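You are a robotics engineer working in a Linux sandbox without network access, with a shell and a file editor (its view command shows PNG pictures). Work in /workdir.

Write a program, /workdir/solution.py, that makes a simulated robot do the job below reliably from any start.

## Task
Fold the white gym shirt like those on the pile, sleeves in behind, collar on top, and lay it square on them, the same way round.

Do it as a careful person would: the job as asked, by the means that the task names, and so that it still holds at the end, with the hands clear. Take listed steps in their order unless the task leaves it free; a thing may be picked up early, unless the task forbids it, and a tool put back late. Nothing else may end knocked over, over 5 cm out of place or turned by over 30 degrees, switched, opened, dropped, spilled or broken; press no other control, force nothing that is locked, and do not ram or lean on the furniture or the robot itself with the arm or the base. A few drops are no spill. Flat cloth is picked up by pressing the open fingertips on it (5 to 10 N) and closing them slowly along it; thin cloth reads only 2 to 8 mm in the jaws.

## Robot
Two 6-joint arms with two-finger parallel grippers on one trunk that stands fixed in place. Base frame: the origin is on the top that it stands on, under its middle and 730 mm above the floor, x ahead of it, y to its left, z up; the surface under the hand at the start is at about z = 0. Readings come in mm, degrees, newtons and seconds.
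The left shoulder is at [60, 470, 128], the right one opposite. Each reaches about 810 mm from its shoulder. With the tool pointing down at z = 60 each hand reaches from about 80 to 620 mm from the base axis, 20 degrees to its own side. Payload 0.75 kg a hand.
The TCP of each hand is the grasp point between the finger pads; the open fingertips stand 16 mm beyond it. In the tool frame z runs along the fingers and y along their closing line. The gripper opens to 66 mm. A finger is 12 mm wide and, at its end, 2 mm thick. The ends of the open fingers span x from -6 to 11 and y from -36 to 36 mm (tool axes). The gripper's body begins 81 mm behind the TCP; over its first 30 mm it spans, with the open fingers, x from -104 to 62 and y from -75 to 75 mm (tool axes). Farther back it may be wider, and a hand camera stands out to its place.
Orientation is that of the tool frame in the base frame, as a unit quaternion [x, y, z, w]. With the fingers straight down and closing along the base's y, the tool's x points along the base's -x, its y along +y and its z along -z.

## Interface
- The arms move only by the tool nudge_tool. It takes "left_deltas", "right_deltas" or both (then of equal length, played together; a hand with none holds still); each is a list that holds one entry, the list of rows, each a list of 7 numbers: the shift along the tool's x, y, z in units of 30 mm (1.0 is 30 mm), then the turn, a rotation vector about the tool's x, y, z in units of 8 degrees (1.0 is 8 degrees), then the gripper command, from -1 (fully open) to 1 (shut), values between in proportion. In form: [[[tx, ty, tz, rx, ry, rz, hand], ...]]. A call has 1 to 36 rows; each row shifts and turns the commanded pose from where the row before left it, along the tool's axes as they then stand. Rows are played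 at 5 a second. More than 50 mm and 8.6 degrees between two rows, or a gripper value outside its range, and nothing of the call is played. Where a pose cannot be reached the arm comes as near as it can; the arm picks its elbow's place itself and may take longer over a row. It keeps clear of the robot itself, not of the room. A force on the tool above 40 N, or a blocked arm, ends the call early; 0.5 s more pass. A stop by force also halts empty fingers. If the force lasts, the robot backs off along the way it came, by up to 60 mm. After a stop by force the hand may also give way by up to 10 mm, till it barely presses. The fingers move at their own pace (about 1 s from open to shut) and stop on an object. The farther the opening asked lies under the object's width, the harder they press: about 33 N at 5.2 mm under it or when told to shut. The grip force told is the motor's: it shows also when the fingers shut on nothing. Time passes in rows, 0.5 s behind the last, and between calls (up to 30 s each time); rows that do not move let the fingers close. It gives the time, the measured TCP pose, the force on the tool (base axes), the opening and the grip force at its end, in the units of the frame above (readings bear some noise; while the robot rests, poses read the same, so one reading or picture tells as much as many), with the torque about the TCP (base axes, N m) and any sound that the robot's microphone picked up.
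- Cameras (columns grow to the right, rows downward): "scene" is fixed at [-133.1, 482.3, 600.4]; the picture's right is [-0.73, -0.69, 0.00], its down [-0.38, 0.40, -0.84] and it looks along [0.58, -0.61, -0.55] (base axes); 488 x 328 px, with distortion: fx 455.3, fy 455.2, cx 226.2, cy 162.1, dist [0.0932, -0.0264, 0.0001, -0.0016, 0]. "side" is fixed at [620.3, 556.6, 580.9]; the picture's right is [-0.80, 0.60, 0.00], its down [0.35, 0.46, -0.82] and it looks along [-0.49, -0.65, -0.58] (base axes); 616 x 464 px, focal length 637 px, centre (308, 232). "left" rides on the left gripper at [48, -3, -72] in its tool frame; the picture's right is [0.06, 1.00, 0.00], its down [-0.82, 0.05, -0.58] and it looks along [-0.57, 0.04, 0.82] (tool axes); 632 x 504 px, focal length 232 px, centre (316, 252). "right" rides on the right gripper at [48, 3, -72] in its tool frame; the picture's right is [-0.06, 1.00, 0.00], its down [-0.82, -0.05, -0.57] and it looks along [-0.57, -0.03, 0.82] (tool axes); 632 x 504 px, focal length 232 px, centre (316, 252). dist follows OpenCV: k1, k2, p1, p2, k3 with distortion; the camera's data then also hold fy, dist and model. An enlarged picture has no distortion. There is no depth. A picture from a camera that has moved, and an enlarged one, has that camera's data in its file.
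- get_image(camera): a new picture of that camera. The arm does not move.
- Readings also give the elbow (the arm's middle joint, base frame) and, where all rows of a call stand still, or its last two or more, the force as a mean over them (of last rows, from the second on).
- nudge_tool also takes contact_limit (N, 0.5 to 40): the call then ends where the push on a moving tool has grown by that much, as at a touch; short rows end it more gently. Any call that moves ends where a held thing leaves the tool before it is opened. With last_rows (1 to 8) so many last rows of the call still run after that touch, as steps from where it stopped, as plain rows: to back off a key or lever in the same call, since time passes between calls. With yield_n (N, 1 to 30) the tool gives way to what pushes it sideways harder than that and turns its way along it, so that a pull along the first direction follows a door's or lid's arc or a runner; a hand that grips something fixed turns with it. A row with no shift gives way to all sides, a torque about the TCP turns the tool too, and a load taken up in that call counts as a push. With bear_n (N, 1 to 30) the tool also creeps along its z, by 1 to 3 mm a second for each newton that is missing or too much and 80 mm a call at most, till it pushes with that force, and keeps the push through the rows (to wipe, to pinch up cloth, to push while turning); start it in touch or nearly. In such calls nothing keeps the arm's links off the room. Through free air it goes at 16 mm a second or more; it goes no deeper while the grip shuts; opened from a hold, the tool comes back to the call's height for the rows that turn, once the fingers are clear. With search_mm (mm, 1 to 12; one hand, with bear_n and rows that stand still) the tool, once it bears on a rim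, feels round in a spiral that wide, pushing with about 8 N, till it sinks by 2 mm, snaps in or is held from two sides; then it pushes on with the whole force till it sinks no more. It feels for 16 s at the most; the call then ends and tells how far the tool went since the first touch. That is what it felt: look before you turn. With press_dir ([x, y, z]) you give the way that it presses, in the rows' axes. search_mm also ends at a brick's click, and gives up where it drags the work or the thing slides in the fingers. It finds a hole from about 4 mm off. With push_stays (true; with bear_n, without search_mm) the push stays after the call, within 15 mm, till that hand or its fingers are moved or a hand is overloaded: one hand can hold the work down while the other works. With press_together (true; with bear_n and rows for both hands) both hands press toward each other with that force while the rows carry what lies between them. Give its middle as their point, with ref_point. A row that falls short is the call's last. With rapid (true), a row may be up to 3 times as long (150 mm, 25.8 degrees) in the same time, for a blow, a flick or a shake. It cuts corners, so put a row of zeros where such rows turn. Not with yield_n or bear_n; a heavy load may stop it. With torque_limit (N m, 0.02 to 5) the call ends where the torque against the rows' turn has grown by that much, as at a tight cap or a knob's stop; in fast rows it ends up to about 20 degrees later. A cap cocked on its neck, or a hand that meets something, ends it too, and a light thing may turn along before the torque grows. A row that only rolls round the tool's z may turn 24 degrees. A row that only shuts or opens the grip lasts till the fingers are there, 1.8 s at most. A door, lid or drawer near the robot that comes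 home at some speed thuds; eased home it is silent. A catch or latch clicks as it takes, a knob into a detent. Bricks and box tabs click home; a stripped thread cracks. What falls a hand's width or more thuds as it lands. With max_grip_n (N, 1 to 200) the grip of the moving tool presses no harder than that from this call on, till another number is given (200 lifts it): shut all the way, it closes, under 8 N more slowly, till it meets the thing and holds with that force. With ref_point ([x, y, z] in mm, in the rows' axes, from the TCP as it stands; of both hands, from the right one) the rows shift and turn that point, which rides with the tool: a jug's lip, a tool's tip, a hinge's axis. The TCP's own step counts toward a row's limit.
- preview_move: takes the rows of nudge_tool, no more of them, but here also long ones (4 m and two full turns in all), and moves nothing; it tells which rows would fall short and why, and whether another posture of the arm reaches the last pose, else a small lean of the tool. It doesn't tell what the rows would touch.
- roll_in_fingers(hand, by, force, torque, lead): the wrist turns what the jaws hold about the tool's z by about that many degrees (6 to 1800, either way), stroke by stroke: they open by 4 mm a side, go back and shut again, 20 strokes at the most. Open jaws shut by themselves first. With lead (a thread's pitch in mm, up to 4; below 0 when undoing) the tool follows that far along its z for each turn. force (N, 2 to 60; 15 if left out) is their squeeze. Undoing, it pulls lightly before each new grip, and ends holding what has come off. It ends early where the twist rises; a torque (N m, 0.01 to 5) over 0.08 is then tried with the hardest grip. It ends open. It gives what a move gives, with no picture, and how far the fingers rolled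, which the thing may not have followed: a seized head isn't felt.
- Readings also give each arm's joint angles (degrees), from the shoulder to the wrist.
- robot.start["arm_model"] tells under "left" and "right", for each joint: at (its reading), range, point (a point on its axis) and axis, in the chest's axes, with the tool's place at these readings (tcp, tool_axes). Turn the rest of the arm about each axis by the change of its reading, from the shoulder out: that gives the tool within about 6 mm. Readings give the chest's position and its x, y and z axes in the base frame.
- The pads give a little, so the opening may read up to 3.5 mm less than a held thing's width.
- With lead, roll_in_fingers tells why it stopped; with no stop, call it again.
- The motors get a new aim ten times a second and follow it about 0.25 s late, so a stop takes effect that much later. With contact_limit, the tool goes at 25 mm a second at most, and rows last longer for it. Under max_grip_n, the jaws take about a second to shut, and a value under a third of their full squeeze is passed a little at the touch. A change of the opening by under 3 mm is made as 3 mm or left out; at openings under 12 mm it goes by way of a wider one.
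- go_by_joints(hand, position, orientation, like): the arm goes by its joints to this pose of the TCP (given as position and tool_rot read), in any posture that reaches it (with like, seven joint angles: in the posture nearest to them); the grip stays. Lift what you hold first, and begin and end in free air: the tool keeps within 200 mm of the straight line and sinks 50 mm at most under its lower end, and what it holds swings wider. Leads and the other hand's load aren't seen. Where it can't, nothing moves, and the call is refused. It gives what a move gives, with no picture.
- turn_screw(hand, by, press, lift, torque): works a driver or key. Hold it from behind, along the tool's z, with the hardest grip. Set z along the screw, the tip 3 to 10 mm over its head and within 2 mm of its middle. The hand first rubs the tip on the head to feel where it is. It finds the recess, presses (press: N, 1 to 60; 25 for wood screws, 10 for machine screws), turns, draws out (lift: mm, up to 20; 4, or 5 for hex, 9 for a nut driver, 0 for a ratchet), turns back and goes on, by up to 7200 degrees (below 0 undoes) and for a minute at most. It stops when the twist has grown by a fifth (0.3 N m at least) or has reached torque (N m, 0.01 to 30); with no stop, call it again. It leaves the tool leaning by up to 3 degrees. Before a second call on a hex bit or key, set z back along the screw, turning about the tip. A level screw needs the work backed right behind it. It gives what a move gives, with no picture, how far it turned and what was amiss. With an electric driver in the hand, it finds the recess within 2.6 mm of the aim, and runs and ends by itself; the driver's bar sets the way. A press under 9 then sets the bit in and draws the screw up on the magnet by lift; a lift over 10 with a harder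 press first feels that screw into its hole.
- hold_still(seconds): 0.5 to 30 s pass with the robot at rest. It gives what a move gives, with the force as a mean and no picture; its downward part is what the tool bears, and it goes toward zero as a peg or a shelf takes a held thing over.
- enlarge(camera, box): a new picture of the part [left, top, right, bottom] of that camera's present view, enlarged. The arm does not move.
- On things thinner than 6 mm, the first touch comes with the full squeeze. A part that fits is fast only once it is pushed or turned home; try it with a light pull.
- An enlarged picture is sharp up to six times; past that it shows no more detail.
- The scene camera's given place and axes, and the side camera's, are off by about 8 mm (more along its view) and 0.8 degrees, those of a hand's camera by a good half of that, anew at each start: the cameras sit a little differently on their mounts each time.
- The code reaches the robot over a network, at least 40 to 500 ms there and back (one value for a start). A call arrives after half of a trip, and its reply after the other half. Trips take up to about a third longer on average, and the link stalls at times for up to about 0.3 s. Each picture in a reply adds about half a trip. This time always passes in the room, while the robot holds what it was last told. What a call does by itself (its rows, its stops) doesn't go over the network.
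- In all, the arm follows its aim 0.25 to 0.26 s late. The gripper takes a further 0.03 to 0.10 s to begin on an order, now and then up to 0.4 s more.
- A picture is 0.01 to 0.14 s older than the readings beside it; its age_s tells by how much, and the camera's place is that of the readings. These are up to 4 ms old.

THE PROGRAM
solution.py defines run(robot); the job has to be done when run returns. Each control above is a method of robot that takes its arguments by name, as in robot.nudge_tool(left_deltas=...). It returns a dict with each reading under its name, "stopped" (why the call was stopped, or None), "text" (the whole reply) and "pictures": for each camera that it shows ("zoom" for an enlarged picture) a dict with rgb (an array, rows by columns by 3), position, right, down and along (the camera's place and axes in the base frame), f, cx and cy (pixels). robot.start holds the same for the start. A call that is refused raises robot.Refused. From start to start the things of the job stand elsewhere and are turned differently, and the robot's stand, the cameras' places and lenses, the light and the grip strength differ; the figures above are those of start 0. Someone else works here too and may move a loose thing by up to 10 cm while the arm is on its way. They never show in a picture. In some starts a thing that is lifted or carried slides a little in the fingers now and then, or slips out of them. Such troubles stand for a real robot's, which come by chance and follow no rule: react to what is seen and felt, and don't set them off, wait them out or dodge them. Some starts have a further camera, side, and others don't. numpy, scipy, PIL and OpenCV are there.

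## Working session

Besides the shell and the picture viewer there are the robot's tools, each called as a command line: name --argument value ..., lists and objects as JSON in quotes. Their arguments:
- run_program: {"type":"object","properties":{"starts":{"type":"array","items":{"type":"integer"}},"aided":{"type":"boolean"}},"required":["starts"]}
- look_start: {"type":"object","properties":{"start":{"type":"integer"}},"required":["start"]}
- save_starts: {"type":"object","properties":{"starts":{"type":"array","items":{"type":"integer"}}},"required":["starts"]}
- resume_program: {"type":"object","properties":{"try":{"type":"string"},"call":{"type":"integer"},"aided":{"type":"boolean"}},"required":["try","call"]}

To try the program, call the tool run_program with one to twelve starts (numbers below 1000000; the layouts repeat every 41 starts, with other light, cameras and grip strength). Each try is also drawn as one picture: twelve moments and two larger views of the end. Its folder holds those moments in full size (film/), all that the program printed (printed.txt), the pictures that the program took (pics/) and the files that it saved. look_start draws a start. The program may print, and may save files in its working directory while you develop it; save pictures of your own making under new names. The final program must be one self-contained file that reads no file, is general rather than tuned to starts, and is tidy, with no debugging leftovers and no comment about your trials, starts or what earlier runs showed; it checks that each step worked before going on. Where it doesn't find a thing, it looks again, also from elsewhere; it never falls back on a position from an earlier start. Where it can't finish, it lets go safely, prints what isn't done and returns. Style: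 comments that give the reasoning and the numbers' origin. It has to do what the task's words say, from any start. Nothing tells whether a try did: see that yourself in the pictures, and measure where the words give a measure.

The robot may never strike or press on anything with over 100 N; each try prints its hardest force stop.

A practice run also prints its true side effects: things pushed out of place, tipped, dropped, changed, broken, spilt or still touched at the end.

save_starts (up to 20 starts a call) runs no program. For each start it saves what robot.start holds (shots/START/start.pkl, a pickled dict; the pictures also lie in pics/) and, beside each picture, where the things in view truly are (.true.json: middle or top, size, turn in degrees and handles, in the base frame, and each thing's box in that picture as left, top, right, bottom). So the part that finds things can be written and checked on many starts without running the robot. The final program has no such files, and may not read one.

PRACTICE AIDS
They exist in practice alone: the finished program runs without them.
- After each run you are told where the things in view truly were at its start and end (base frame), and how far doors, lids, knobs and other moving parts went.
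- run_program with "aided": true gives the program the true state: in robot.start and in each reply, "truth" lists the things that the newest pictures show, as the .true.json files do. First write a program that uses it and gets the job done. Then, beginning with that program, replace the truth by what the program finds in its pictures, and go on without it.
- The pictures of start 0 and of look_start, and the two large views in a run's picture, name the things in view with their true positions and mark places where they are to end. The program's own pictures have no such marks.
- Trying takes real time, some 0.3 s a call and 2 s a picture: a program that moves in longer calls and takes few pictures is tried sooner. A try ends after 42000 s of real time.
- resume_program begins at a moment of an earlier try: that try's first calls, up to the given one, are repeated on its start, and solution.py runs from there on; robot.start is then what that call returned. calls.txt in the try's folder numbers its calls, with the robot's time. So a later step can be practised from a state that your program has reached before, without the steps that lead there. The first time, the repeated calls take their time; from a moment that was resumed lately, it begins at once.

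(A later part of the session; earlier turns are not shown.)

```bash
cd /workdir && cat p2_vision.py
```

```text
# ---------------------------------------------------------------- pictures

# The plan view covers all that the arms can reach: x0, y0, cell size, cells along x and y.
PLAN_X, PLAN_Y, CELL, PLAN_SHAPE = -60.0, -720.0, 4.0, (225, 360)
PLAN_POINTS = np.stack(np.meshgrid(PLAN_X + CELL * np.arange(PLAN_SHAPE[0]),
                                   PLAN_Y + CELL * np.arange(PLAN_SHAPE[1]), indexing="ij"), -1)
CLOTH_Z = 2.0       # half the thickness of a shirt lying flat


def cell_of(points):
    index = np.round((np.asarray(points)[..., :2] - (PLAN_X, PLAN_Y)) / CELL).astype(int)
    return np.clip(index[..., 0], 0, PLAN_SHAPE[0] - 1), np.clip(index[..., 1], 0, PLAN_SHAPE[1] - 1)


def plan_mask(polygon):
    mask = np.zeros(PLAN_SHAPE, np.uint8)
    corners = (polygon - (PLAN_X, PLAN_Y))[:, ::-1] / CELL
    return cv2.fillPoly(mask, [np.round(corners * 16).astype(np.int32)], 1, shift=4) > 0


class View:
    """A hand camera's picture, sorted into white cloth, brown table top and the rest."""

    def __init__(self, picture, arm):
        self.arm = arm
        self.f, self.centre = picture["f"], np.array([picture["cx"], picture["cy"]])
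        axes = np.c_[picture["right"], picture["down"], picture["along"]] @ arm.mount[1].T
        axes = Rotation.from_matrix(axes).as_matrix()
        self.angles = arm.angles(picture["position"] - axes @ arm.mount[0], axes)
        self._sort(picture["rgb"].astype(np.float32))

    def camera(self, errors=None):
        errors = self.arm.errors if errors is None else errors
        return self.arm.camera(self.arm.links(self.angles + errors[:6])[2], errors)

    def pixels(self, points):
        """Columns and rows of base frame points; far off the picture for those behind it."""
        position, axes = self.camera()
        local = (points - position) @ axes
        return np.where(local[..., 2:] > 1, self.f * local[..., :2] / np.maximum(local[..., 2:], 1)
                        + self.centre - 0.5, -1e4).astype(np.float32)

    def sample(self, image, points):
        where = self.pixels(points)
        return cv2.remap(image.astype(np.float32), where[..., 0], where[..., 1], cv2.INTER_LINEAR)

    def plan(self, image, z):
        """An image of this view as it falls on the level z."""
        return self.sample(image, np.dstack([PLAN_POINTS, np.full(PLAN_SHAPE, z)]))

    def shows(self, points, z):
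        """Which points on the level z are in the picture, not hidden and near enough to be sharp."""
        points = np.c_[points, np.full(len(points), z)]
        near = np.linalg.norm(points - self.camera()[0], axis=1) < 2.5 * self.f
        return near & (self.sample(self.clear, points[None])[0] > 0.9)

    def _sort(self, rgb):
        # Exposure and colour cast differ, so all is judged against the cloth's own white: the
        # brightest part of what lies well within the arms' reach, which leaves out walls and floor.
        smooth = cv2.GaussianBlur(rgb, (0, 0), 1.0) + 3.0
        reach = at_height((0, 0), 0) + np.dstack([PLAN_POINTS[35:165:2, 65:295:2], np.zeros((65, 115))])
        seen = self.sample(smooth, reach).reshape(-1, 3)
        seen = seen[seen[:, 0] > 0]
        if len(seen) < 50:
            seen = smooth.reshape(-1, 3)
        least = seen.min(1)
        white = np.median(seen[least >= 0.8 * np.percentile(least, 99)], axis=0)
        self.light = smooth[..., 2] / white[2]
        warmth = smooth[..., 0] / white[0] / self.light
        # Against that white the wood has 1.5 to 2 times as much red as blue, the black robot and
        # shaded cloth about as much; the robot stays under a third of the brightness.
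        self.cloth = (self.light > 0.45) & (warmth > 0.8) & (warmth < 1.2)
        self.table = ndimage.binary_opening((warmth > 1.27) & (self.light < 0.5)
                                            & (smooth[..., 0] > 0.13 * white[0]), np.ones((3, 3)))
        self.clear = ndimage.binary_erosion(ndimage.binary_closing(self.cloth | self.table, iterations=3),
                                            iterations=7)
        # Glare turns the wood grey or white but never blue or green: that is some other thing.
        green = smooth[..., 1] / white[1] / (self.light * (1 + warmth) / 2)
        self.thing = ndimage.binary_opening(((warmth < 0.75) | (np.abs(green - 1) > 0.3))
                                            & (smooth / white > 0.2).any(2), np.ones((3, 3)))
        self._trace(cv2.GaussianBlur(rgb[..., 2], (0, 0), 0.7))

    def _trace(self, blue):
        """Finds, to a part of a pixel, the edges where cloth ends on bare table."""
        mask = self.cloth.astype(np.uint8)
        outlines = cv2.findContours(mask, cv2.RETR_EXTERNAL, cv2.CHAIN_APPROX_NONE)[0]
        points = np.vstack([np.zeros((0, 2), int)] + [c[::3, 0] for c in outlines if len(c) > 40])
        slope = np.gradient(cv2.GaussianBlur(mask.astype(np.float32), (0, 0), 2.0))
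        out = -np.c_[slope[1][points[:, 1], points[:, 0]], slope[0][points[:, 1], points[:, 0]]]
        out /= np.linalg.norm(out, axis=1, keepdims=True) + 1e-9

        def across(image, offsets):
            where = points[:, None] + offsets[None, :, None] * out[:, None]
            return ndimage.map_coordinates(image, [where[..., 1], where[..., 0]], order=1)

        offsets = np.arange(-3.0, 4.1, 0.5)
        profile = across(blue, offsets)
        low, high = profile[:, -3:].mean(1, keepdims=True), profile[:, :3].mean(1, keepdims=True)
        edge = offsets[0] - 0.25 + 0.5 * np.clip((profile - low) / np.maximum(high - low, 1), 0, 1).sum(1)
        good = (across(self.table.astype(np.float32), np.array([4.0, 6.0])).min(1) > 0.5) & (high > 1.5 * low)[:, 0]
        pixels = (points + edge[:, None] * out)[good] + 0.5
        self.rays = np.c_[(pixels - self.centre) / self.f, np.ones(len(pixels))]
        self.outward = np.c_[out[good] / self.f, np.zeros(len(pixels))]

    def edge_points(self, z, errors=None, rays=None):
        """The edges as they fall on the level z, and the mm that a pixel spans there."""
        position, axes = self.camera(errors)
        way = (self.rays if rays is None else rays) @ axes.T
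        depth = (z - position[2]) / np.minimum(way[:, 2], -0.05)
        return position[:2] + way[:, :2] * depth[:, None], depth * np.linalg.norm(way, axis=1) / self.f


def votes(views, z):
    """Per cell of the plan, how many views show cloth and how many bare table on the level z."""
    return (sum(view.plan(view.cloth, z) for view in views), sum(view.plan(view.table, z) for view in views))


def search(views, polygon, z, turns, near=None, radius=0.0, without=None):
    """The pose at which an outline best covers cloth with bare table round it, and that share."""
    cloth, table = votes(views, z)
    evidence = ((cloth - table) / np.maximum(cloth + table, 1)).astype(np.float32)
    if without is not None:
        evidence[without] = 0
    evidence = cv2.resize(evidence, None, fx=0.5, fy=0.5, interpolation=cv2.INTER_AREA)
    middle = (polygon.min(0) + polygon.max(0)) / 2
    half = int(np.linalg.norm(polygon - middle, axis=1).max() / (2 * CELL)) + 5
    padded = cv2.copyMakeBorder(evidence, half, half, half, half, cv2.BORDER_CONSTANT)
    where = PLAN_POINTS[:2 * evidence.shape[0]:2, :2 * evidence.shape[1]:2] + CELL / 2
    best = (-np.inf, None)
    for turn in turns:
        inside = np.zeros((2 * half + 1,) * 2, np.uint8)
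        corners = place((0, 0, turn), polygon - middle)[:, ::-1] / (2 * CELL) + half
        cv2.fillPoly(inside, [np.round(corners).astype(np.int32)], 1)
        pattern = 2.0 * inside - cv2.dilate(inside, np.ones((9, 9), np.uint8))
        score = cv2.matchTemplate(padded, pattern.astype(np.float32), cv2.TM_CCORR) / np.abs(pattern).sum()
        if near is not None:
            score[np.linalg.norm(where - near, axis=2) > radius] = -np.inf
        peak = np.unravel_index(score.argmax(), score.shape)
        if score[peak] > best[0]:
            best = (float(score[peak]), np.array([*place((*where[peak], turn), -middle), turn]))
    return best[1], best[0]


def fit_outline(views, outline, guess, spread, z, gates, bulge=0.0, about=None, calibrate=False):
    """Least squares of the edges in the views against outline(values), a polygon on the level z.

    The values are held to their guess by spread; bulge is the radius of the edges' rounding. With
    about, only the edges near that point count. With calibrate, the errors of the arms are found
    too. Returns the values and the share of the outline in view that edges bear out."""
    arms = list(dict.fromkeys(view.arm for view in views)) if calibrate else []
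    size = len(guess)
    x = np.concatenate([guess] + [arm.errors for arm in arms]).astype(float)
    centre = np.r_[guess, np.zeros(12 * len(arms))]
    spread = np.concatenate([spread] + [ARM_SPREAD] * len(arms))

    def errors(x, view):
        return x[size + 12 * arms.index(view.arm):][:12] if arms else None

    def counted(points):
        return True if about is None else np.linalg.norm(points - about, axis=1) < 100

    def sides(x):
        corners = outline(x[:size])
        run = np.roll(corners, -1, axis=0) - corners
        length = np.maximum(np.linalg.norm(run, axis=1), 1e-6)
        area = np.sum(corners[:, 0] * run[:, 1] - corners[:, 1] * run[:, 0])
        return corners, run, length, np.sign(area) * run[:, ::-1] * (1, -1) / length[:, None]

    for gate in gates:
        corners, run, length, normal = sides(x)
        matched = []
        for view in views:
            points, scale = view.edge_points(z, errors(x, view))
            out = view.edge_points(z, errors(x, view), view.rays + view.outward)[0] - points
            off = points[:, None] - corners
            off -= np.clip((off * run).sum(2) / length ** 2, 0, 1)[..., None] * run
            # An edge only matches a side that faces the same way.
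            distance = np.linalg.norm(off, axis=2) + 1e3 * ((out @ normal.T <= 0) | (length < 1))
            keep = (distance.min(1) < 2 * gate) & (scale < 6) & counted(points)
            side = distance.argmin(1)[keep]
            # A slanting line of sight grazes a rounded edge and meets its middle level farther out.
            position = view.camera(errors(x, view))[0]
            slant = ((points[keep] - position[:2]) * normal[side]).sum(1) / (position[2] - z)
            matched.append((view, view.rays[keep], side, scale[keep], bulge * (np.hypot(1, slant) - 1)))
        side, scale, graze = (np.concatenate([m[k] for m in matched]) for k in (2, 3, 4))

        def edges(x):
            return np.vstack([view.edge_points(z, errors(x, view), rays)[0] for view, rays, *_ in matched])

        def misfit(x, points):
            corners, _, _, normal = sides(x)
            return ((points - corners[side]) * normal[side]).sum(1) - graze

        points = edges(x)
        miss = misfit(x, points)
        slope = np.column_stack([(misfit(x + d, points if k < size else edges(x + d)) - miss) / 0.01
                                 for k, d in enumerate(0.01 * np.eye(len(x)))])
        # Neighbouring edge points share their errors, so each counts as good to 2 px and 2 mm only.
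        weight = np.clip(1 - (miss / (2 * gate)) ** 2, 0, 1) ** 2 / (4 * scale ** 2 + 4)
        x = x - np.linalg.solve(slope.T @ (weight[:, None] * slope) + np.diag(spread ** -2.0),
                                slope.T @ (weight * miss) + (x - centre) / spread ** 2)
    for k, arm in enumerate(arms):
        arm.errors = x[size + 12 * k:][:12]
    points = edges(x)
    rim = along_outline(outline(x[:size]), 10.0)
    shown = (sum(view.shows(rim, z) for view in views) > 0) & counted(rim)
    if not len(points) or shown.sum() < 5:
        return x[:size], 0.0
    return x[:size], float(np.mean(np.linalg.norm(rim[shown, None] - points, axis=2).min(1) < 1.5 * gates[-1]))


# How far the joints' zeros (degrees) and the camera's mount (mm, degrees) may be off: the wrist
# carries the 2 to 6 degrees that the robot's description gives, the large joints its few mm.
ARM_SPREAD = np.array([0.9, 0.5, 0.5, 2.2, 1.6, 1.9, 4.0, 4.0, 4.0, 0.4, 0.4, 0.4])

# The left half of a child's T-shirt, as a first guess that the pictures correct.
HEM, ARMPIT, CUFF_LOW, CUFF_HIGH, SHOULDER, NECK, COLLAR_TIP, NAPE_SIDE, NAPE = range(9)
T_SHIRT = np.array([(0, 166), (262, 166), (247, 204), (341, 263), (400, 162),
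                    (438, 68), (451, 53), (438, 29), (435, 0)], float)


def mirrored(half):
    return np.vstack([half, half[-2::-1] * (1, -1)])


def survey_shirt(views):
    """Finds the open shirt's pose and outline, and the errors of both arms along with them."""
    pose, cover = search(views, mirrored(T_SHIRT), CLOTH_Z, np.arange(-180, 180, 8))
    if cover < 0.3:
        return None
    # First the shirt keeps its shape while the cameras come into line; then its corners go free,
    # but for the hem's u and the nape's v, which define its frame.
    pose, _ = fit_outline(views, lambda p: place(p, mirrored(T_SHIRT)), pose, np.array([200.0, 200, 60]),
                          CLOTH_Z, (45, 35, 25, 15, 8), calibrate=True)
    spread = np.full(T_SHIRT.size, 6.0)
    spread[[0, -1]] = 1e-3
    values, borne = fit_outline(views, lambda p: place(p[:3], mirrored(p[3:].reshape(-1, 2))),
                                np.r_[pose, T_SHIRT.ravel()], np.r_[200, 200, 60, spread],
                                CLOTH_Z, (8, 5, 4, 3), calibrate=True)
    return (values[:3], values[3:].reshape(-1, 2)) if borne > 0.6 else None



def folded_outline(half, sides=(None, None), end=(0.0, 0.0)):
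    """What is left of the shirt's outline after folding.

    sides holds, for its left and right, None or the fold's distances from the middle at hem and
    shoulder; end holds the u at which each side begins."""
    parts = []
    for side, first in zip(sides, end):
        if side is None:
            parts.append(half)
            continue
        last = np.interp(side[1], half[[NECK, SHOULDER], 1], half[[NECK, SHOULDER], 0])
        parts.append(np.vstack([(first, np.interp(first, (0, last), side)), (last, side[1]), half[NECK:]]))
    return np.vstack([parts[0], parts[1][-2::-1] * (1, -1)])


def pile_outline(half, length, width):
    """A shirt folded to this size, about its middle."""
    top = half[COLLAR_TIP, 0]
    return folded_outline(half, [(width / 2,) * 2] * 2, (top - length,) * 2) - (top - length / 2, 0)


PILE_TOP = 42.0         # two folded shirts of eight to twelve layers each
PILE_RIM = 34.0         # the rounded rim of the upper one, which makes the pile's outline


def find_pile(views, half, near, radius, size=None, without=None):
    """The pose (middle, turn toward the collar) and the size of the pile's top shirt, or None."""
    # Unless it is known, a shirt folded in half and to a little over half its width is looked for.
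    guess = (half[COLLAR_TIP, 0] / 2, 1.1 * half[HEM, 1]) if size is None else size
    pose, cover = search(views, pile_outline(half, *guess), PILE_RIM, np.arange(0, 180, 6), near, radius, without)
    if cover < 0.3:
        return None
    # The neck's ribbing and opening make the collar's end the darker one.
    patch = np.stack(np.meshgrid(np.linspace(0.25, 0.37, 6) * guess[0], np.linspace(-30, 30, 12)), -1)
    darker = 0.0
    for view in views:
        ends = [np.dstack([place(pose, way * patch), np.full(patch.shape[:2], PILE_TOP)]) for way in (1, -1)]
        if min(view.sample(view.cloth, end).mean() for end in ends) > 0.7:
            darker += view.sample(view.light, ends[1]).mean() - view.sample(view.light, ends[0]).mean()
    pose[2] = wrap(pose[2] + (0 if darker > 0 else 180))
    give = 10.0 if size is None else 0.1
    values, borne = fit_outline(views, lambda p: place(p, pile_outline(half, *p[3:])), np.r_[pose, guess],
                                np.array([50, 50, 20, give, give]), PILE_RIM, (16, 10, 6, 5))
    return (values[:3], values[3:]) if borne > 0.4 else None


class Table:
    """Where the table's top is free, and how high all else has to be passed."""

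    # The post at the origin and the two arms' feet, with their radii as the pictures show them.
    POST, FOOT = 55.0, 110.0
    THING = 80.0        # pictures from above give no heights: other things count as high as a basket
    TALL = 600.0        # the post, and the wall that the table's far edge stands against
    DROP = 1.0          # past its other edges a hand may go, but no cloth

    def __init__(self, views, shoulders):
        wood = votes(views, 0.0)[1] > 0.5
        labels, count = ndimage.label(ndimage.binary_opening(wood, np.ones((5, 5))))
        largest = labels == 1 + np.argmax(np.bincount(labels.ravel(), minlength=count + 2)[1:])
        corners = np.vstack([PLAN_POINTS[largest]] + [(PLAN_X, s[1]) for s in shoulders])
        self.top = plan_mask(cv2.convexHull(corners.astype(np.float32))[:, 0])
        self.fixed = np.where(self.top, 0.0, self.DROP)
        self.fixed[~self.top & (PLAN_POINTS[..., 0] > corners[:, 0].max() - 60)] = self.TALL
        self.fixed[ndimage.binary_opening((sum(view.plan(view.thing, 0.0) for view in views) > 0.5) & ~wood,
                                          np.ones((3, 3)))] = self.THING
        self.fixed[np.linalg.norm(PLAN_POINTS, axis=2) < self.POST] = self.TALL
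        for shoulder in shoulders:
            self.fixed[np.linalg.norm(PLAN_POINTS - shoulder[:2], axis=2) < self.FOOT] = self.THING
        self.set_pile(None)

    def set_pile(self, polygon):
        self.height = self.fixed if polygon is None else np.where(plan_mask(polygon), PILE_TOP, self.fixed)
        free = self.height == 0
        self.distance = CELL * (ndimage.distance_transform_edt(free) - ndimage.distance_transform_edt(~free))
        self.height = ndimage.maximum_filter(self.height, 7)

    def room(self, points):
        """Distance to the nearest obstacle; below 0 inside one."""
        return self.distance[cell_of(points)]

    def headroom(self, tip, axes):
        """How far the gripper's body stays over the table and what stands on it."""
        body = tip + BODY @ axes.T
        return (body[:, 2] - self.height[cell_of(body)]).min()
```

```bash
cd /workdir && cat p3_plan.py dev.py build.py mock.py tr.sh rs.sh rb.py t_.py mk.sh
```

```text
# ---------------------------------------------------------------- planning

MARGIN = 25.0           # cloth is kept this far from other things where there is room
FRONT = 85.0            # and this far ahead of the post and the arms' feet
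UPRIGHT_REACH = 555.0   # up to this far from its shoulder a hand works upright with the elbow well bent
ABOVE = 65.0            # from this far over a pinch the hand's camera checks the cloth


def backed(step, distance):
    """The step with the hand drawn back along its fingers."""
    return step[0] - distance * step[1][:, 2], step[1], step[2]


def beyond(value, limit, scale):
    """A cost that is 0 up to the limit and 1 a scale further on."""
    return (np.maximum(value - limit, 0) / scale) ** 2


def plan_spot(table, polygon, turn, needs):
    """The pose near this turn at which a garment lies clear of all else and handy for the arms.

    Each need (point of the garment, point of the base frame, least, most) bounds a distance."""
    origins = PLAN_POINTS[40:190:2, 120:260:2].reshape(-1, 2)
    rim = along_outline(polygon, 25.0)
    best = (np.inf, None)
    for extra in np.arange(-30, 31, 5):
        turned = (0, 0, turn + extra)
        room = table.room(origins[:, None] + place(turned, rim)).min(1)
        cost = (extra / 10) ** 2 + beyond(-room, -MARGIN, 15) + beyond(-room, -MARGIN / 2, 3)
        cost += beyond(-(origins[:, 0] + place(turned, rim)[:, 0].min()), -FRONT, 10)
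        for point, centre, least, most in needs:
            distance = np.linalg.norm(origins + place(turned, point) - centre[:2], axis=1)
            cost = cost + beyond(distance, most, 30) + beyond(-distance, -least, 20)
        best = min(best, (cost.min(), (*origins[cost.argmin()], turn + extra)))
    return np.array(best[1])


def plan_path(table, polygon, start, goal):
    """Poses from start to goal, a row apart, on a curve that takes the garment round obstacles."""
    middle = (polygon.min(0) + polygon.max(0)) / 2
    rim = along_outline(polygon, 25.0) - middle
    a, b, turn = place(start, middle), place(goal, middle), wrap(goal[2] - start[2])
    bulges = np.stack(np.meshgrid(*[np.arange(-120, 121, 20.0)] * 2), -1).reshape(-1, 2)

    def poses(shares, bulge, delay):
        return (a + (b - a) * shares[:, None] + 4 * (shares * (1 - shares))[:, None] * bulge[..., None, :],
                start[2] + turn * (shares - delay * shares * (1 - shares)))

    options = []
    for delay in (0.0, -0.8, 0.8):
        middles, turns = poses(np.linspace(0, 1, 21), bulges, delay)
        rims = np.array([place((0, 0, t), rim) for t in turns])
        cost = beyond(-table.room(middles[:, :, None] + rims).min(2), -MARGIN, 8).mean(1)
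        cost += (np.linalg.norm(bulges, axis=1) / 150) ** 2 + 0.1 * abs(delay)
        options.append((cost.min(), cost.argmin(), delay))
    _, index, delay = min(options)
    # At 4 degrees and 18 mm a row the cloth is dragged at about 0.1 m/s, too slowly to billow.
    rows = int(np.clip(max(abs(turn) / 4, (np.linalg.norm(b - a) + np.linalg.norm(bulges[index])) / 18), 4, 30))
    middles, turns = poses(np.linspace(0, 1, rows + 1), bulges[index], delay)
    return [np.array([*place((*m, t), -middle), t]) for m, t in zip(middles, turns)]


def plan_contact(arm, path, best, spots):
    """The spot, as near as may be to the best one, by which a hand can drag a garment along a path."""
    ways = np.array([place(pose, spots) for pose in path])
    distance = np.linalg.norm(ways - arm.shoulder[:2], axis=2)
    post = np.linalg.norm(np.linspace(arm.shoulder[:2], ways, 15), axis=3).min((0, 1))
    return spots[np.argmin(beyond(distance.max(0), UPRIGHT_REACH, 60) + beyond(-distance.min(0), -240, 20)
                           + beyond(-post, -150, 5) + (((spots - best) / (30, 80)) ** 2).sum(1))]


def drag_track(arm, path, spot, creep, z, opening):
    """Steps that keep the fingertips on a spot of the garment and turn with it.

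    Beyond its upright reach the hand leans outward; each degree gains it 3.4 mm."""
    points = np.array([place(pose, spot + creep * share) for pose, share in zip(path, np.linspace(0, 1, len(path)))])
    out = points - arm.shoulder[:2]
    azimuths = np.array([bearing(o) for o in out])
    turns = np.array([pose[2] for pose in path])
    lacking = np.maximum(np.linalg.norm(out, axis=1) - UPRIGHT_REACH, 0)
    yaws = turns + np.average(azimuths - turns, weights=lacking + 5)
    leans = np.minimum(lacking / 3.4 / np.maximum(np.cos(np.radians(yaws - azimuths)), 0.5), 45)
    return [(at_height(p, z), tool(yaw, lean), opening) for p, yaw, lean in zip(points, yaws, leans)]


def hand_gap(a, b):
    """The gap between the bodies of the two grippers, along the line from one to the other."""
    way = (b[0] - a[0]) / np.linalg.norm(b[0] - a[0])
    return (b[0] @ way + (BODY @ b[1].T @ way).min()) - (a[0] @ way + (BODY @ a[1].T @ way).max())


def strain(arm, table, steps):
    """A cost for coming near the joints' limits or near obstacles on these steps."""
    return (beyond(-min(arm.slack(*step[:2]) for step in steps), -6, 2)
            + beyond(-min(table.headroom(*step[:2]) for step in steps), -20, 5)
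            + beyond(-min(np.linalg.norm(arm.spine(step)[:, :2], axis=1).min() for step in steps), -150, 15))


def plan_hands(arms, table, outward, roll, track, jaws):
    """For each hand the steps of a fold whose pinch closes about along the bearing outward.

    track(hand, axes, roll) gives the steps for a way of holding the hand; the way is chosen that
    is nearest to upright, square and fully rolled while all steps are in reach and clear."""
    options = {hand: [] for hand in arms}
    for hand, arm in arms.items():
        for side, skew, lean, share in product((90, -90), (0, -15, 15, -30, 30), (0, 10, 20, 28, 35), (1, 0.5, 0)):
            yaw = outward + side + skew
            steps = track(hand, tool(yaw, lean), share * roll, np.linspace(0, 1, 5))
            away = abs(wrap(yaw - bearing(steps[0][0] - arm.shoulder)))
            if away < 140:
                pinch = (steps[0][0] + at_height(heading(outward) * jaws / 2, 0), *steps[0][1:])
                steps = [backed(pinch, ABOVE), pinch, *steps, backed(steps[-1], 45)]
                cost = strain(arm, table, steps) + (skew / 20) ** 2 + (lean / 25) ** 2 + 4 * (1 - share)
                options[hand].append((cost + beyond(away, 90, 60), (tool(yaw, lean), share * roll), steps))
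        options[hand] = sorted(options[hand], key=lambda option: option[0])[:20]
    left, right = min(product(options["left"], options["right"]), key=lambda pair: (
        pair[0][0] + pair[1][0] + beyond(-min(map(hand_gap, pair[0][2], pair[1][2])), -30, 8)))
    return {"left": left[1], "right": right[1]}


def fold_track(grip, landing, axes, outward, rise, roll, shares, apart=(0.0, 0.0)):
    """Steps that turn a pinched edge over like a page, from grip to landing.

    The arc is a half circle scaled by rise, slackened on the way up, where a taut flap would
    drag the rest along. The fingers roll to point back at the fold, so the pinched bit lies flat."""
    steps = []
    for share in shares:
        angle = np.pi * share
        radius = 1 - P['slack'] * max(np.sin(2 * angle), 0) - P['slack2'] * max(-np.sin(2 * angle), 0)
        tip = grip + (landing - grip) * (1 - radius * np.cos(angle)) / 2 + at_height(apart, 0) * min(3 * share, 1)
        tip[2] += rise * np.linalg.norm(landing - grip) / 2 * radius * np.sin(angle)
        steps.append((tip, tipped(axes, outward, roll * share), 0.0))
    return steps


def view_step(arm, centre, swing=0.0, height=250.0):
    """Where a hand looks at a point of the table from its own side, over its fingers.

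    The camera sees freely from 12 degrees behind the fingers' line to 34 ahead of it."""
    out = np.asarray(centre[:2]) - arm.shoulder[:2]
    yaw = bearing(out) + swing
    back = np.clip(np.linalg.norm(out) - 230, 60, 190)
    while True:
        tip = at_height(centre - back * heading(yaw), height)
        lean = np.clip(np.degrees(np.arctan2(back + 60, height + 80)) - 20, 0, 35)
        if arm.slack(tip, tool(yaw, lean)) > 3 or back > 400:
            return tip, tool(yaw, lean), OPEN
        back += 15

# ---------------------------------------------------------------- DEV ONLY
import pickle, time, contextlib, traceback
np.set_printoptions(precision=1, suppress=True, linewidth=200)
class Spy:
    def __init__(s, robot):
        s._r = robot; s.start = robot.start; s.Refused = robot.Refused; s.n = 0; s.pics = []; s.t = 0; s.w0 = time.time(); s.truth = robot.start.get('truth')
    def __getattr__(s, name):
        if name == 'job': raise AttributeError
        def call(**kw):
            w = time.time(); r = getattr(s._r, name)(**kw); s.n += 1
            if r.get('truth'): s.truth = r['truth']
            if name in ('get_image', 'enlarge'):
                p = next(iter(r['pictures'].values())); j = getattr(s, 'job', None)
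                s.pics.append((s.n, kw['camera'], dict(p, rgb=cv2.imencode('.png', p['rgb'])[1]), {k: np.copy(getattr(j, k)) if k != 'sides' else list(j.sides) for k in ('pose', 'sides', 'end', 'pile', 'size', 'half', 'package') if getattr(j, k, None) is not None}, [t for t in s.truth or [] if 'neck' in t]))
                t = s.pics[-1][-1]
                print('  #%d pic %s' % (s.n, kw['camera']), *([np.array(t[0]['own_corners']).round().astype(int).tolist(), t[0]['neck'], t[0].get('top_z')] if t and kw['camera'] == 'right' else [])); return r
            hs = [h for h in HANDS if h + '_deltas' in kw]
            print('  #%d %s rows=%d %s t=%.1f (+%.1f) wall=%.0f' % (s.n, name, len(kw[hs[0] + '_deltas'][0]) if hs else 0,
                  {k: v for k, v in kw.items() if 'deltas' not in k}, r.get('t', 0), r.get('t', 0) - s.t, time.time() - s.w0),
                  *[l for l in r['text'].split('\n') if l.split(':')[0] not in r or l.startswith('stopped')])
            s.t = r.get('t', s.t); s.last = r
            return r
        return call
_call0 = Rig._call
def _call(self, told, options):
    ok = _call0(self, told, options); r = self.robot.last
    for h in told:
        a = self.arms[h]
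        print('      %s tip %s err %s rot %s F %s w %.1f' % (h[0], a.pose[0], a.reading[0] - told[h][-1][0], turn_vector(a.reading[1] @ told[h][-1][1].T), np.array(r[h + '_ft_force']), a.width))
    return ok
Rig._call = _call
_run = run
def run(robot):
    with open('log.txt', 'w', buffering=1) as f, contextlib.redirect_stdout(f):
        spy = Spy(robot)
        try: _run(spy)
        except Exception: traceback.print_exc(file=f)
        pickle.dump((robot.start, {h: a.errors for h, a in spy.job.arms.items()}, spy.pics), open('views.pkl', 'wb'))
        print('END t=%.0f wall=%.0f' % (spy.t, time.time() - spy.w0))
# usage: build.py  -> solution.py = parts + dev + variants from variants.py
import pickle
ns={}; exec(open('variants.py').read(),ns)
keys={}
for s,v in ns['VAR'].items():
    d=pickle.load(open(f'shots/{s}/start.pkl','rb')); keys[(d['left_position'][0],d['right_position'][1])]=v
src=''.join(open(f).read() for f in ('p1_core.py','p2_vision.py','p3_plan.py','p4_job.py','dev.py'))
src+=f'''
VAR={keys!r}
_run2=run
def run(robot):
    P.update({ns.get('ALL',{})!r}); P.update(VAR.get((robot.start['left_position'][0],robot.start['right_position'][1]),{{}})); print(VAR.get((robot.start['left_position'][0],robot.start['right_position'][1])))
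    _run2(robot)
'''
open('solution.py','w').write(src); print(list(ns['VAR']))
# kinematic dry run of the job on surveyed layouts
import sys,pickle,time,io,contextlib
exec(''.join(open(f).read() for f in ('p1_core.py','p2_vision.py','p3_plan.py','p4_job.py')))
np.set_printoptions(precision=0,suppress=True,linewidth=200)
SV=pickle.load(open('v/survey.pkl','rb'))
import glob,json
for n in range(40):
    if n in SV: continue
    th={}
    for f in glob.glob(f'shots/{n}/pics/*.true.json'):
        for t in json.load(open(f))['things']: th[(t['name'],tuple(t['centre']))]=t
    t=[t for t in th.values() if 'neck' in t][0]; oc=np.array(t['own_corners'])[:,:2]; o=(oc[0]+oc[1])/2
    p=max((t for t in th.values() if t['name'].startswith('folded')),key=lambda t:t['centre'][2]); bk=[t for t in th.values() if 'basket' in t['name']][0]['centre']
    top=plan_mask(np.array([(-60,-560),(735,-560),(735,660),(-60,660.)])); fx=np.where(top,0,600.)
    fx[plan_mask(np.array([(-100,-55),(100,-55),(100,55),(-100,55.)])+bk[:2])]=80; fx[np.linalg.norm(PLAN_POINTS,axis=2)<55]=600
    for y in (470,-470): fx[np.linalg.norm(PLAN_POINTS-(60,y),axis=2)<110]=80
    SV[n]=(np.r_[o,bearing((oc[2]+oc[3])/2-o)],T_SHIRT,np.r_[p['centre'][:2],p['yaw']+90],np.array([221,180.]),fx,top,None)
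class Bot:
    def __init__(s,st):
        s.start=dict(st); s.p={h:(np.array(st[h+'_position'],float),Rotation.from_quat(st[h+'_tool_rot']).as_matrix()) for h in HANDS}; s.t=0; s.arms={h:Arm(h,st) for h in HANDS}; s.job=None
    def nudge_tool(s,**kw):
        rows={h:kw[h+'_deltas'][0] for h in HANDS if h+'_deltas' in kw}; n=len(next(iter(rows.values()))); assert n<=36 and all(len(r)==n for r in rows.values())
        sl={h:99 for h in HANDS}; gap=999; hg=999; head=999; post=999
        for k in range(n):
            for h,r in rows.items():
                r=np.array(r[k]); assert np.linalg.norm(r[:3])*30<=50*(1+2*('rapid' in kw)) and np.linalg.norm(r[3:6])*8<=8.6*(1+2*('rapid' in kw)),(h,k,r)
                p,R=s.p[h]; s.p[h]=(p+R@r[:3]*30,R@cv2.Rodrigues(np.radians(r[3:6]*8))[0])
            T={h:(s.p[h][0]+16*s.p[h][1][:,2],s.p[h][1]) for h in HANDS}
            for h in rows:
                sl[h]=min(sl[h],s.arms[h].slack(*T[h]))
                if hasattr(s.job,'table'): head=min(head,s.job.table.headroom(*T[h]))
                post=min(post,np.linalg.norm(s.arms[h].spine(T[h])[:,:2],axis=1).min())
            gap=min(gap,np.linalg.norm(s.arms['left'].spine(T['left'])[:,None]-s.arms['right'].spine(T['right']),axis=2).min()); hg=min(hg,hand_gap(T['left'],T['right']))
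        s.t+=n*.2+.8
        bad=min(sl.values())<0 or gap<170 or hg<0 or head<-30 or post<110
        if bad or V: print('   %s call rows %d slack %.0f %.0f gap %.0f handgap %.0f head %.0f post %.0f t=%.0f'%('!!' if bad else '  ',n,sl['left'],sl['right'],gap,hg,head,post,s.t))
        if 'bear_n' in kw:
            for h in rows: p,R=s.p[h]; s.p[h]=(p+R[:,2]*(p[2]+16*R[2,2]-2-abs(R[2,1])*max(0,(1-rows[h][-1][6])*16.5))/-R[2,2],R)
        o={'stopped':None,'text':''}
        for h in HANDS: o.update({h+'_position':s.p[h][0],h+'_tool_rot':Rotation.from_matrix(s.p[h][1]).as_quat(),h+'_grip_width':3.})
        return o
def survey(self):
    for stop in SURVEY: self.rig.travel({h: (np.array(tip, float), tool(yaw, lean), OPEN) for h, (tip, yaw, lean) in stop.items()})
    self.pose,self.half,self.pile,self.size,fixed,top,_=SV[s]
    fixed=np.where(~top&(PLAN_POINTS[...,0]<680),1.,fixed)
    self.table=Table.__new__(Table); self.table.fixed=fixed; self.table.top=top; self.table.set_pile(place(self.pile, pile_outline(self.half, *self.size)))
class FV:
    cloth=table=None
    def sample(s,a,b): return np.zeros(1)
def lap(self): self.rig.travel({'right':view_step(self.arms['right'],self.pile[:2])})
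Job.look_at_pile=lap; Job.given_way=lambda s,w:30.; Job.report=lambda *a:None
Job.survey=survey; Job.snap=lambda self,h:[FV()]; Job.measure=lambda *a:True; Job.dev=lambda *a:None; Job.offset=lambda *a:np.zeros(2)
_pp=plan_path
def plan_path(table,polygon,a,b):
    p=_pp(table,polygon,a,b); print('   room',np.array([table.room(place(q,along_outline(polygon,10))).min() for q in p])[::2]); return p
V=len(sys.argv)>2 and sys.argv[2]=='v'
ns={}; exec(open('variants.py').read(),ns); P0=dict(P)
for s in (map(int,sys.argv[1].split(',')) if len(sys.argv)>1 else range(40)):
    P.update(P0); P.update(ns.get('ALL',{})); P.update(ns['VAR'].get(s,{})); print('==',s); b=Bot(pickle.load(open(f'shots/{s}/start.pkl','rb'))); t=time.process_time(); run(b); print('cpu %.1f sim %.0f'%(time.process_time()-t,b.t))
#!/bin/sh
d=$(ls runs | tail -1); date -u +%T; cut -c1-200 runs/$d/log.txt | grep -E "^R|END|rror|stop|PINCH|Not done|^C|^given|^under|^beside|^room|^pile|^measure" | grep -v "pile 10" | sed -e 's/ err .* w / w /' -e 's/  */ /g'; python3 lv.py $d "$@"
#!/bin/sh
# rs.sh RUN starts... : summary of logs
r=$1; shift
for s in "$@"; do echo "== $s"; grep -E "PINCH|stopped|short|reach|measure|END|Trace|Error|Not done" runs/${r}_start$s/log.txt | sed -e 's/measure.*->//' -e "s/nudge_tool.*wall=[0-9]*//" -e "s/; the commanded.*//" -e "s/'//g" -e 's/  */ /g' | cut -c1-130 | tr '\n' '|'; echo; done
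# rb.py RUN START PICNO script.py  -> solution.py that resumes with the job's state at that picture and runs test(job) from script
import sys,pickle,zlib,base64
parts=('p1_core.py','p2_vision.py','p3_plan.py','p4_job.py')
src=''.join(open(f).read() for f in parts); exec(src)
st,err,pics=pickle.load(open(f'runs/{sys.argv[1]}_start{sys.argv[2]}/views.pkl','rb'))
arms={h:Arm(h,st) for h in HANDS}
for h in HANDS: arms[h].errors=err[h]
ex=pickle.load(open(f'runs/{sys.argv[5]}/views.pkl','rb'))[2] if len(sys.argv)>5 else pics
views=[View(dict(p[2],rgb=cv2.imdecode(p[2]['rgb'],1)),arms[p[1]]) for p in pics[:12]]
table=Table(views,[a.shoulder for a in arms.values()])
J=[p for p in ex if p[0]>=int(sys.argv[3])][0][3]; print({k:v for k,v in J.items() if k!='half'})
st={k:v for k,v in st.items() if k not in('truth','text')}; st['pictures']={k:{a:(b.tolist() if hasattr(b,'tolist') else b) for a,b in p.items() if a!='rgb'} for k,p in st['pictures'].items()}
blob=base64.b64encode(zlib.compress(pickle.dumps((st,err,J,table.fixed,table.top)))).decode()
src+=f'''
import pickle,zlib,base64
STATE=pickle.loads(zlib.decompress(base64.b64decode({blob!r})))
{open(sys.argv[4]).read()}
def run(robot):
    st,err,J,fixed,top=STATE
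    for p in st['pictures'].values():
        for k in ('position','right','down','along'): p[k]=np.array(p[k])
    robot.start=st; job=Job(robot); robot.job=job
    r=robot.hold_still(seconds=0.5)
    for h,a in job.arms.items(): a.errors=err[h]; a.read(r); a.opening=0.0 if a.width<12 else min(round(a.width),OPEN)
    for k,v in J.items(): setattr(job,k,v)
    job.radius=12.0; job.table=Table.__new__(Table); job.table.fixed=fixed; job.table.top=top
    job.table.set_pile(place(job.pile,pile_outline(job.half,*job.size)))
    try: test(job)
    except Trouble as t: print('Not done:',t)
'''+open('dev.py').read().replace("pickle.dump((robot.start,","pickle.dump((spy.start,")
open('solution.py','w').write(src)
def test(job):
    job.iron()
    job.lay()
#!/bin/bash
cat "$@" > /workdir/solution.py
```

```bash
cd /workdir && cut -c1-230 runs/019_start29/log.txt | sed -e 's/  */ /g' | tail -95
```

```text
 r tip [ 304.4 -178.4 65.5] err [-1.7 -2.7 8.5] rot [ 0.6 0. -0.5] F [1.6 0.6 1. ] w 58.0
 #20 nudge_tool rows=3 {} t=150.5 (+1.3) wall=260
 r tip [ 306.6 -176.2 19.8] err [ 0.5 -0.4 -2.2] rot [-0.1 -0. -0.1] F [0. 0.7 2.3] w 58.0
 #21 nudge_tool rows=5 {'bear_n': 3.0} t=152.3 (+1.8) wall=290
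 r tip [ 306.6 -175.7 12.6] err [ 0. 0.5 -7.2] rot [ 0.2 -0.1 0. ] F [1.1 1.3 3.8] w 58.0
 #22 nudge_tool rows=4 {'bear_n': 3.0} t=153.8 (+1.5) wall=332
 r tip [ 294.1 -195.5 7.2] err [ 0.4 3.2 -5.3] rot [-0.3 0.1 0.4] F [5. 6.3 6.3] w 58.0
 #23 nudge_tool rows=9 {} t=156.3 (+2.5) wall=365
 r tip [ 208.5 -296.5 248.4] err [-1.6 -0.9 -1.6] rot [-0.3 0.1 -0.1] F [1.9 3. 3.1] w 66.0
 #24 pic right [[331, -124, 9], [366, -200, 11], [351, -198, 6], [330, -221, 18]] [399.0, -158.0, 2.0] 36.0
measure [ 293.7 -198.7 27.8] [230. 197.8] -> [ 295.3 -194.2 22.8 230.4 198.5] borne 0.98
beside [-2.8 3.5] -4.953185253544319
 #25 nudge_tool rows=7 {} t=158.9 (+2.6) wall=371
 r tip [ 295.5 -195.5 62.4] err [ 0.1 -1.3 5.4] rot [ 0.4 -0.1 -0.4] F [1. 1.4 2.3] w 58.0
 #26 nudge_tool rows=3 {} t=160.4 (+1.5) wall=378
 r tip [ 295.6 -194.3 21.3] err [ 0.3 -0.1 -0.7] rot [ 0.3 -0.1 -0.2] F [1.4 1.9 3. ] w 58.0
 #27 nudge_tool rows=5 {'bear_n': 3.0} t=162.1 (+1.7) wall=413
 r tip [ 295.7 -194. 14.5] err [ 0.1 0.4 -6.8] rot [-0. -0. 0.2] F [0.6 2. 2.6] w 58.0
 #28 nudge_tool rows=4 {'bear_n': 3.0} t=163.7 (+1.6) wall=440
 r tip [ 293.7 -197.3 10.3] err [ 0.2 1.1 -4.2] rot [-0.1 -0.1 0.3] F [1.4 1.9 3.6] w 58.0
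 #29 nudge_tool rows=9 {} t=166.2 (+2.5) wall=459
 r tip [ 210.1 -293.2 245.3] err [ 0.2 2.4 -4.7] rot [-0.4 0.3 0.2] F [2.3 2.5 2.1] w 66.0
 #30 pic right [[330, -126, 9], [364, -202, 11], [350, -201, 6], [328, -223, 18]] [398.0, -162.0, 2.0] 36.0
measure [ 293.5 -198.3 27.8] [230.4 198.5] -> [ 294.1 -195.5 21.9 230.9 198.7] borne 0.98
beside [-2.2 1.8] -5.878649815608725
R beside shirt c [ -9. 229.] 12.0 corners [[110, 306, 11], [-94, 333, 21], [-117, 144, 18], [100, 126, 10]] top 36.0 neck [109. 211.] 2.0
R beside pile 31.0 [3. 2.] turn 0.2
R beside pile 10.0 [11. -8.] turn -2.8
 #31 nudge_tool rows=7 {} t=168.7 (+2.5) wall=464
 r tip [ 335.5 -308.8 74.9] err [-2.5 -4. 5.2] rot [ 0.1 -0.2 0.2] F [ 1.9 -0.1 1.9] w 52.0
 #32 pic right [[330, -126, 9], [364, -202, 11], [350, -201, 6], [328, -223, 18]] [398.0, -162.0, 2.0] 36.0
 hover right [ 0.7 -0.9] 0.89
 #33 nudge_tool rows=3 {} t=170.4 (+1.7) wall=469
 r tip [ 332.6 -282.7 22.5] err [ 3.3 -0.1 1.8] rot [ 0.5 -0.3 -0.3] F [-0.2 0.3 7.5] w 51.6
 #34 nudge_tool rows=5 {'bear_n': 9.0} t=172.1 (+1.7) wall=475
 r tip [ 332.8 -280.5 17.7] err [ 0.2 2.2 -4.7] rot [ 0. -0.3 -0.2] F [ 1.1 -1.2 8.5] w 51.6
 #35 nudge_tool rows=5 {'bear_n': 9.0} t=173.8 (+1.7) wall=487
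 r tip [ 332.7 -278.7 15.4] err [-0.1 1.8 -2.3] rot [0. 0. 0.] F [-0.2 0.2 10.4] w 51.6
 #36 nudge_tool rows=6 {'bear_n': 7.0} t=175.7 (+1.9) wall=516
 r tip [ 324.4 -258.1 4. ] err [ 0.2 -0.8 0.3] rot [ 0.4 0.1 -0.1] F [ 2.8 -1.7 8.5] w 6.4
PINCH 0 51.627006931180595 {'right': 6.4}
 #37 pic right [[330, -124, 9], [365, -199, 11], [350, -197, 6], [328, -220, 23]] [399.0, -160.0, 2.0] 36.0
 #38 nudge_tool rows=4 {} t=177.6 (+1.9) wall=550
 r tip [ 316.1 -259.2 55.1] err [ -8.2 -1.1 -19. ] rot [-1.7 2.6 0.1] F [-1.3 0.4 -4. ] w 4.4
 #39 pic right [[331, -129, 9], [359, -207, 20], [347, -205, 11], [323, -222, 35]] [394.0, -174.0, 2.0] 76.0
under 0.23191406 0.7149219
 #40 nudge_tool rows=12 {} t=181.2 (+3.6) wall=623
 r tip [ 426.3 -446.2 77.4] err [0.7 3. 9.4] rot [ 0.8 -1.5 0.3] F [-6.2 1.7 -0.8] w 4.4
 #41 pic right [[423, -297, 45], [462, -376, 56], [447, -375, 49], [428, -398, 69]] [490.0, -341.0, 46.0] 96.0
given 84 [17.8 18.2 19. ]
R pull shirt c [-4. 26.] 51.0 corners [[109, 105, 33], [-94, 120, 18], [-82, -66, 64], [97, -53, 44]] top 96.0 neck [107. 9.] 46.0
R pull pile 31.0 [ 7. -19.] turn 3.2
R pull pile 10.0 [ 15. -25.] turn -0.8
 #42 nudge_tool rows=2 {} t=182.7 (+1.5) wall=673
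 r tip [ 442.9 -476. 70.2] err [1.9 2.6 2.2] rot [ 0.4 0.2 -0.2] F [-7.3 1.1 -0.2] w 4.4
 #43 pic right [[438, -325, 51], [478, -404, 55], [463, -403, 48], [444, -427, 65]] [508.0, -367.0, 48.0] 89.0
given 79 [34.2 34.8 36.9]
R pull shirt c [-2. -4.] 54.0 corners [[112, 76, 51], [-92, 98, 42], [-83, -96, 63], [96, -88, 52]] top 89.0 neck [111. -22.] 48.0
R pull pile 31.0 [ 8. -36.] turn 4.2
R pull pile 10.0 [ 15. -25.] turn -0.8
 #44 nudge_tool rows=2 {} t=184.2 (+1.5) wall=714
 r tip [ 454.2 -502.3 60.1] err [ 0.9 -0.3 0.1] rot [ 0.2 -0.1 -0.3] F [-7.5 3.5 -0.2] w 4.4
 #45 pic right [[453, -351, 50], [491, -431, 54], [476, -428, 47], [456, -453, 61]] [526.0, -394.0, 48.0] 80.0
R down shirt c [ -3. -32.] 55.0 corners [[110, 50, 47], [-89, 76, 61], [-88, -122, 63], [103, -113, 43]] top 80.0 neck [115. -54.] 48.0
R down pile 31.0 [ 8. -36.] turn 4.2
R down pile 10.0 [ 15. -25.] turn -0.8
 #46 nudge_tool rows=12 {} t=188.6 (+4.4) wall=780
 r tip [ 286.8 -427.8 247.9] err [ 1.7 -4.8 -2.1] rot [-0.2 0.8 0.6] F [ 3.2 -0.2 3.3] w 66.0
 #47 pic right [[453, -351, 51], [491, -431, 54], [476, -428, 48], [456, -452, 62]] [526.0, -394.0, 45.0] 79.0
given 17 [57.5 62.8 69. ]
R laid shirt c [ -3. -32.] 55.0 corners [[110, 50, 46], [-89, 76, 60], [-88, -121, 63], [103, -114, 43]] top 79.0 neck [115. -54.] 45.0
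R laid pile 31.0 [ 8. -36.] turn 4.2
R laid pile 10.0 [ 15. -25.] turn -0.8
 #48 nudge_tool rows=16 {} t=193.0 (+4.4) wall=791
 r tip [ 486.1 -566.6 108.6] err [-2. 1.3 8.6] rot [-0.4 -1.2 -0.2] F [ 1.5 -1.3 2.4] w 66.0
 #49 nudge_tool rows=3 {} t=194.3 (+1.3) wall=794
 r tip [ 489.4 -566.7 29.8] err [ 1.4 1.3 -0.2] rot [ 0.4 -0. -0.4] F [ 1.3 -0.7 2.2] w 66.0
 #50 nudge_tool rows=5 {} t=196.0 (+1.7) wall=809
 r tip [ 445. -492.7 16.4] err [ -2. -2.5 -13.6] rot [ 0.3 1.5 -0. ] F [ 7.2 -3.3 -0.1] w 66.0
 #51 pic right [[447, -327, 51], [481, -408, 54], [466, -405, 48], [445, -427, 62]] [517.0, -373.0, 44.0] 79.0
R pushed shirt c [ 0. -3.] 55.0 corners [[116, 73, 46], [-82, 107, 60], [-87, -90, 64], [104, -90, 43]] top 79.0 neck [116. -32.] 44.0
R pushed pile 31.0 [12. -9.] turn 2.2
R pushed pile 10.0 [ 16. -15.] turn -1.8
 #52 nudge_tool rows=20 {} t=201.1 (+5.1) wall=851
 r tip [ 285.1 -421.5 254.4] err [0. 1.5 4.5] rot [-0.3 -1. 0.4] F [4.6 0.1 3. ] w 66.0
 #53 pic right [[447, -326, 51], [480, -408, 54], [466, -405, 48], [445, -427, 62]] [517.0, -373.0, 44.0] 78.0
given 29 [24.6 32.1 36.6]
R end shirt c [ 0. -3.] 55.0 corners [[116, 74, 46], [-82, 107, 60], [-87, -90, 63], [104, -90, 43]] top 78.0 neck [116. -32.] 44.0
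R end pile 31.0 [11. -8.] turn 2.2
R end pile 10.0 [ 16. -15.] turn -1.8
 #54 nudge_tool rows=10 {} t=204.3 (+3.2) wall=861
 l tip [458.8 43.9 167.6] err [-0.5 3.1 -2.4] rot [0.9 0.2 0.2] F [-6.3 4. -1.3] w 66.0
 #55 pic left
 #56 pic scene
END t=204 wall=864
```

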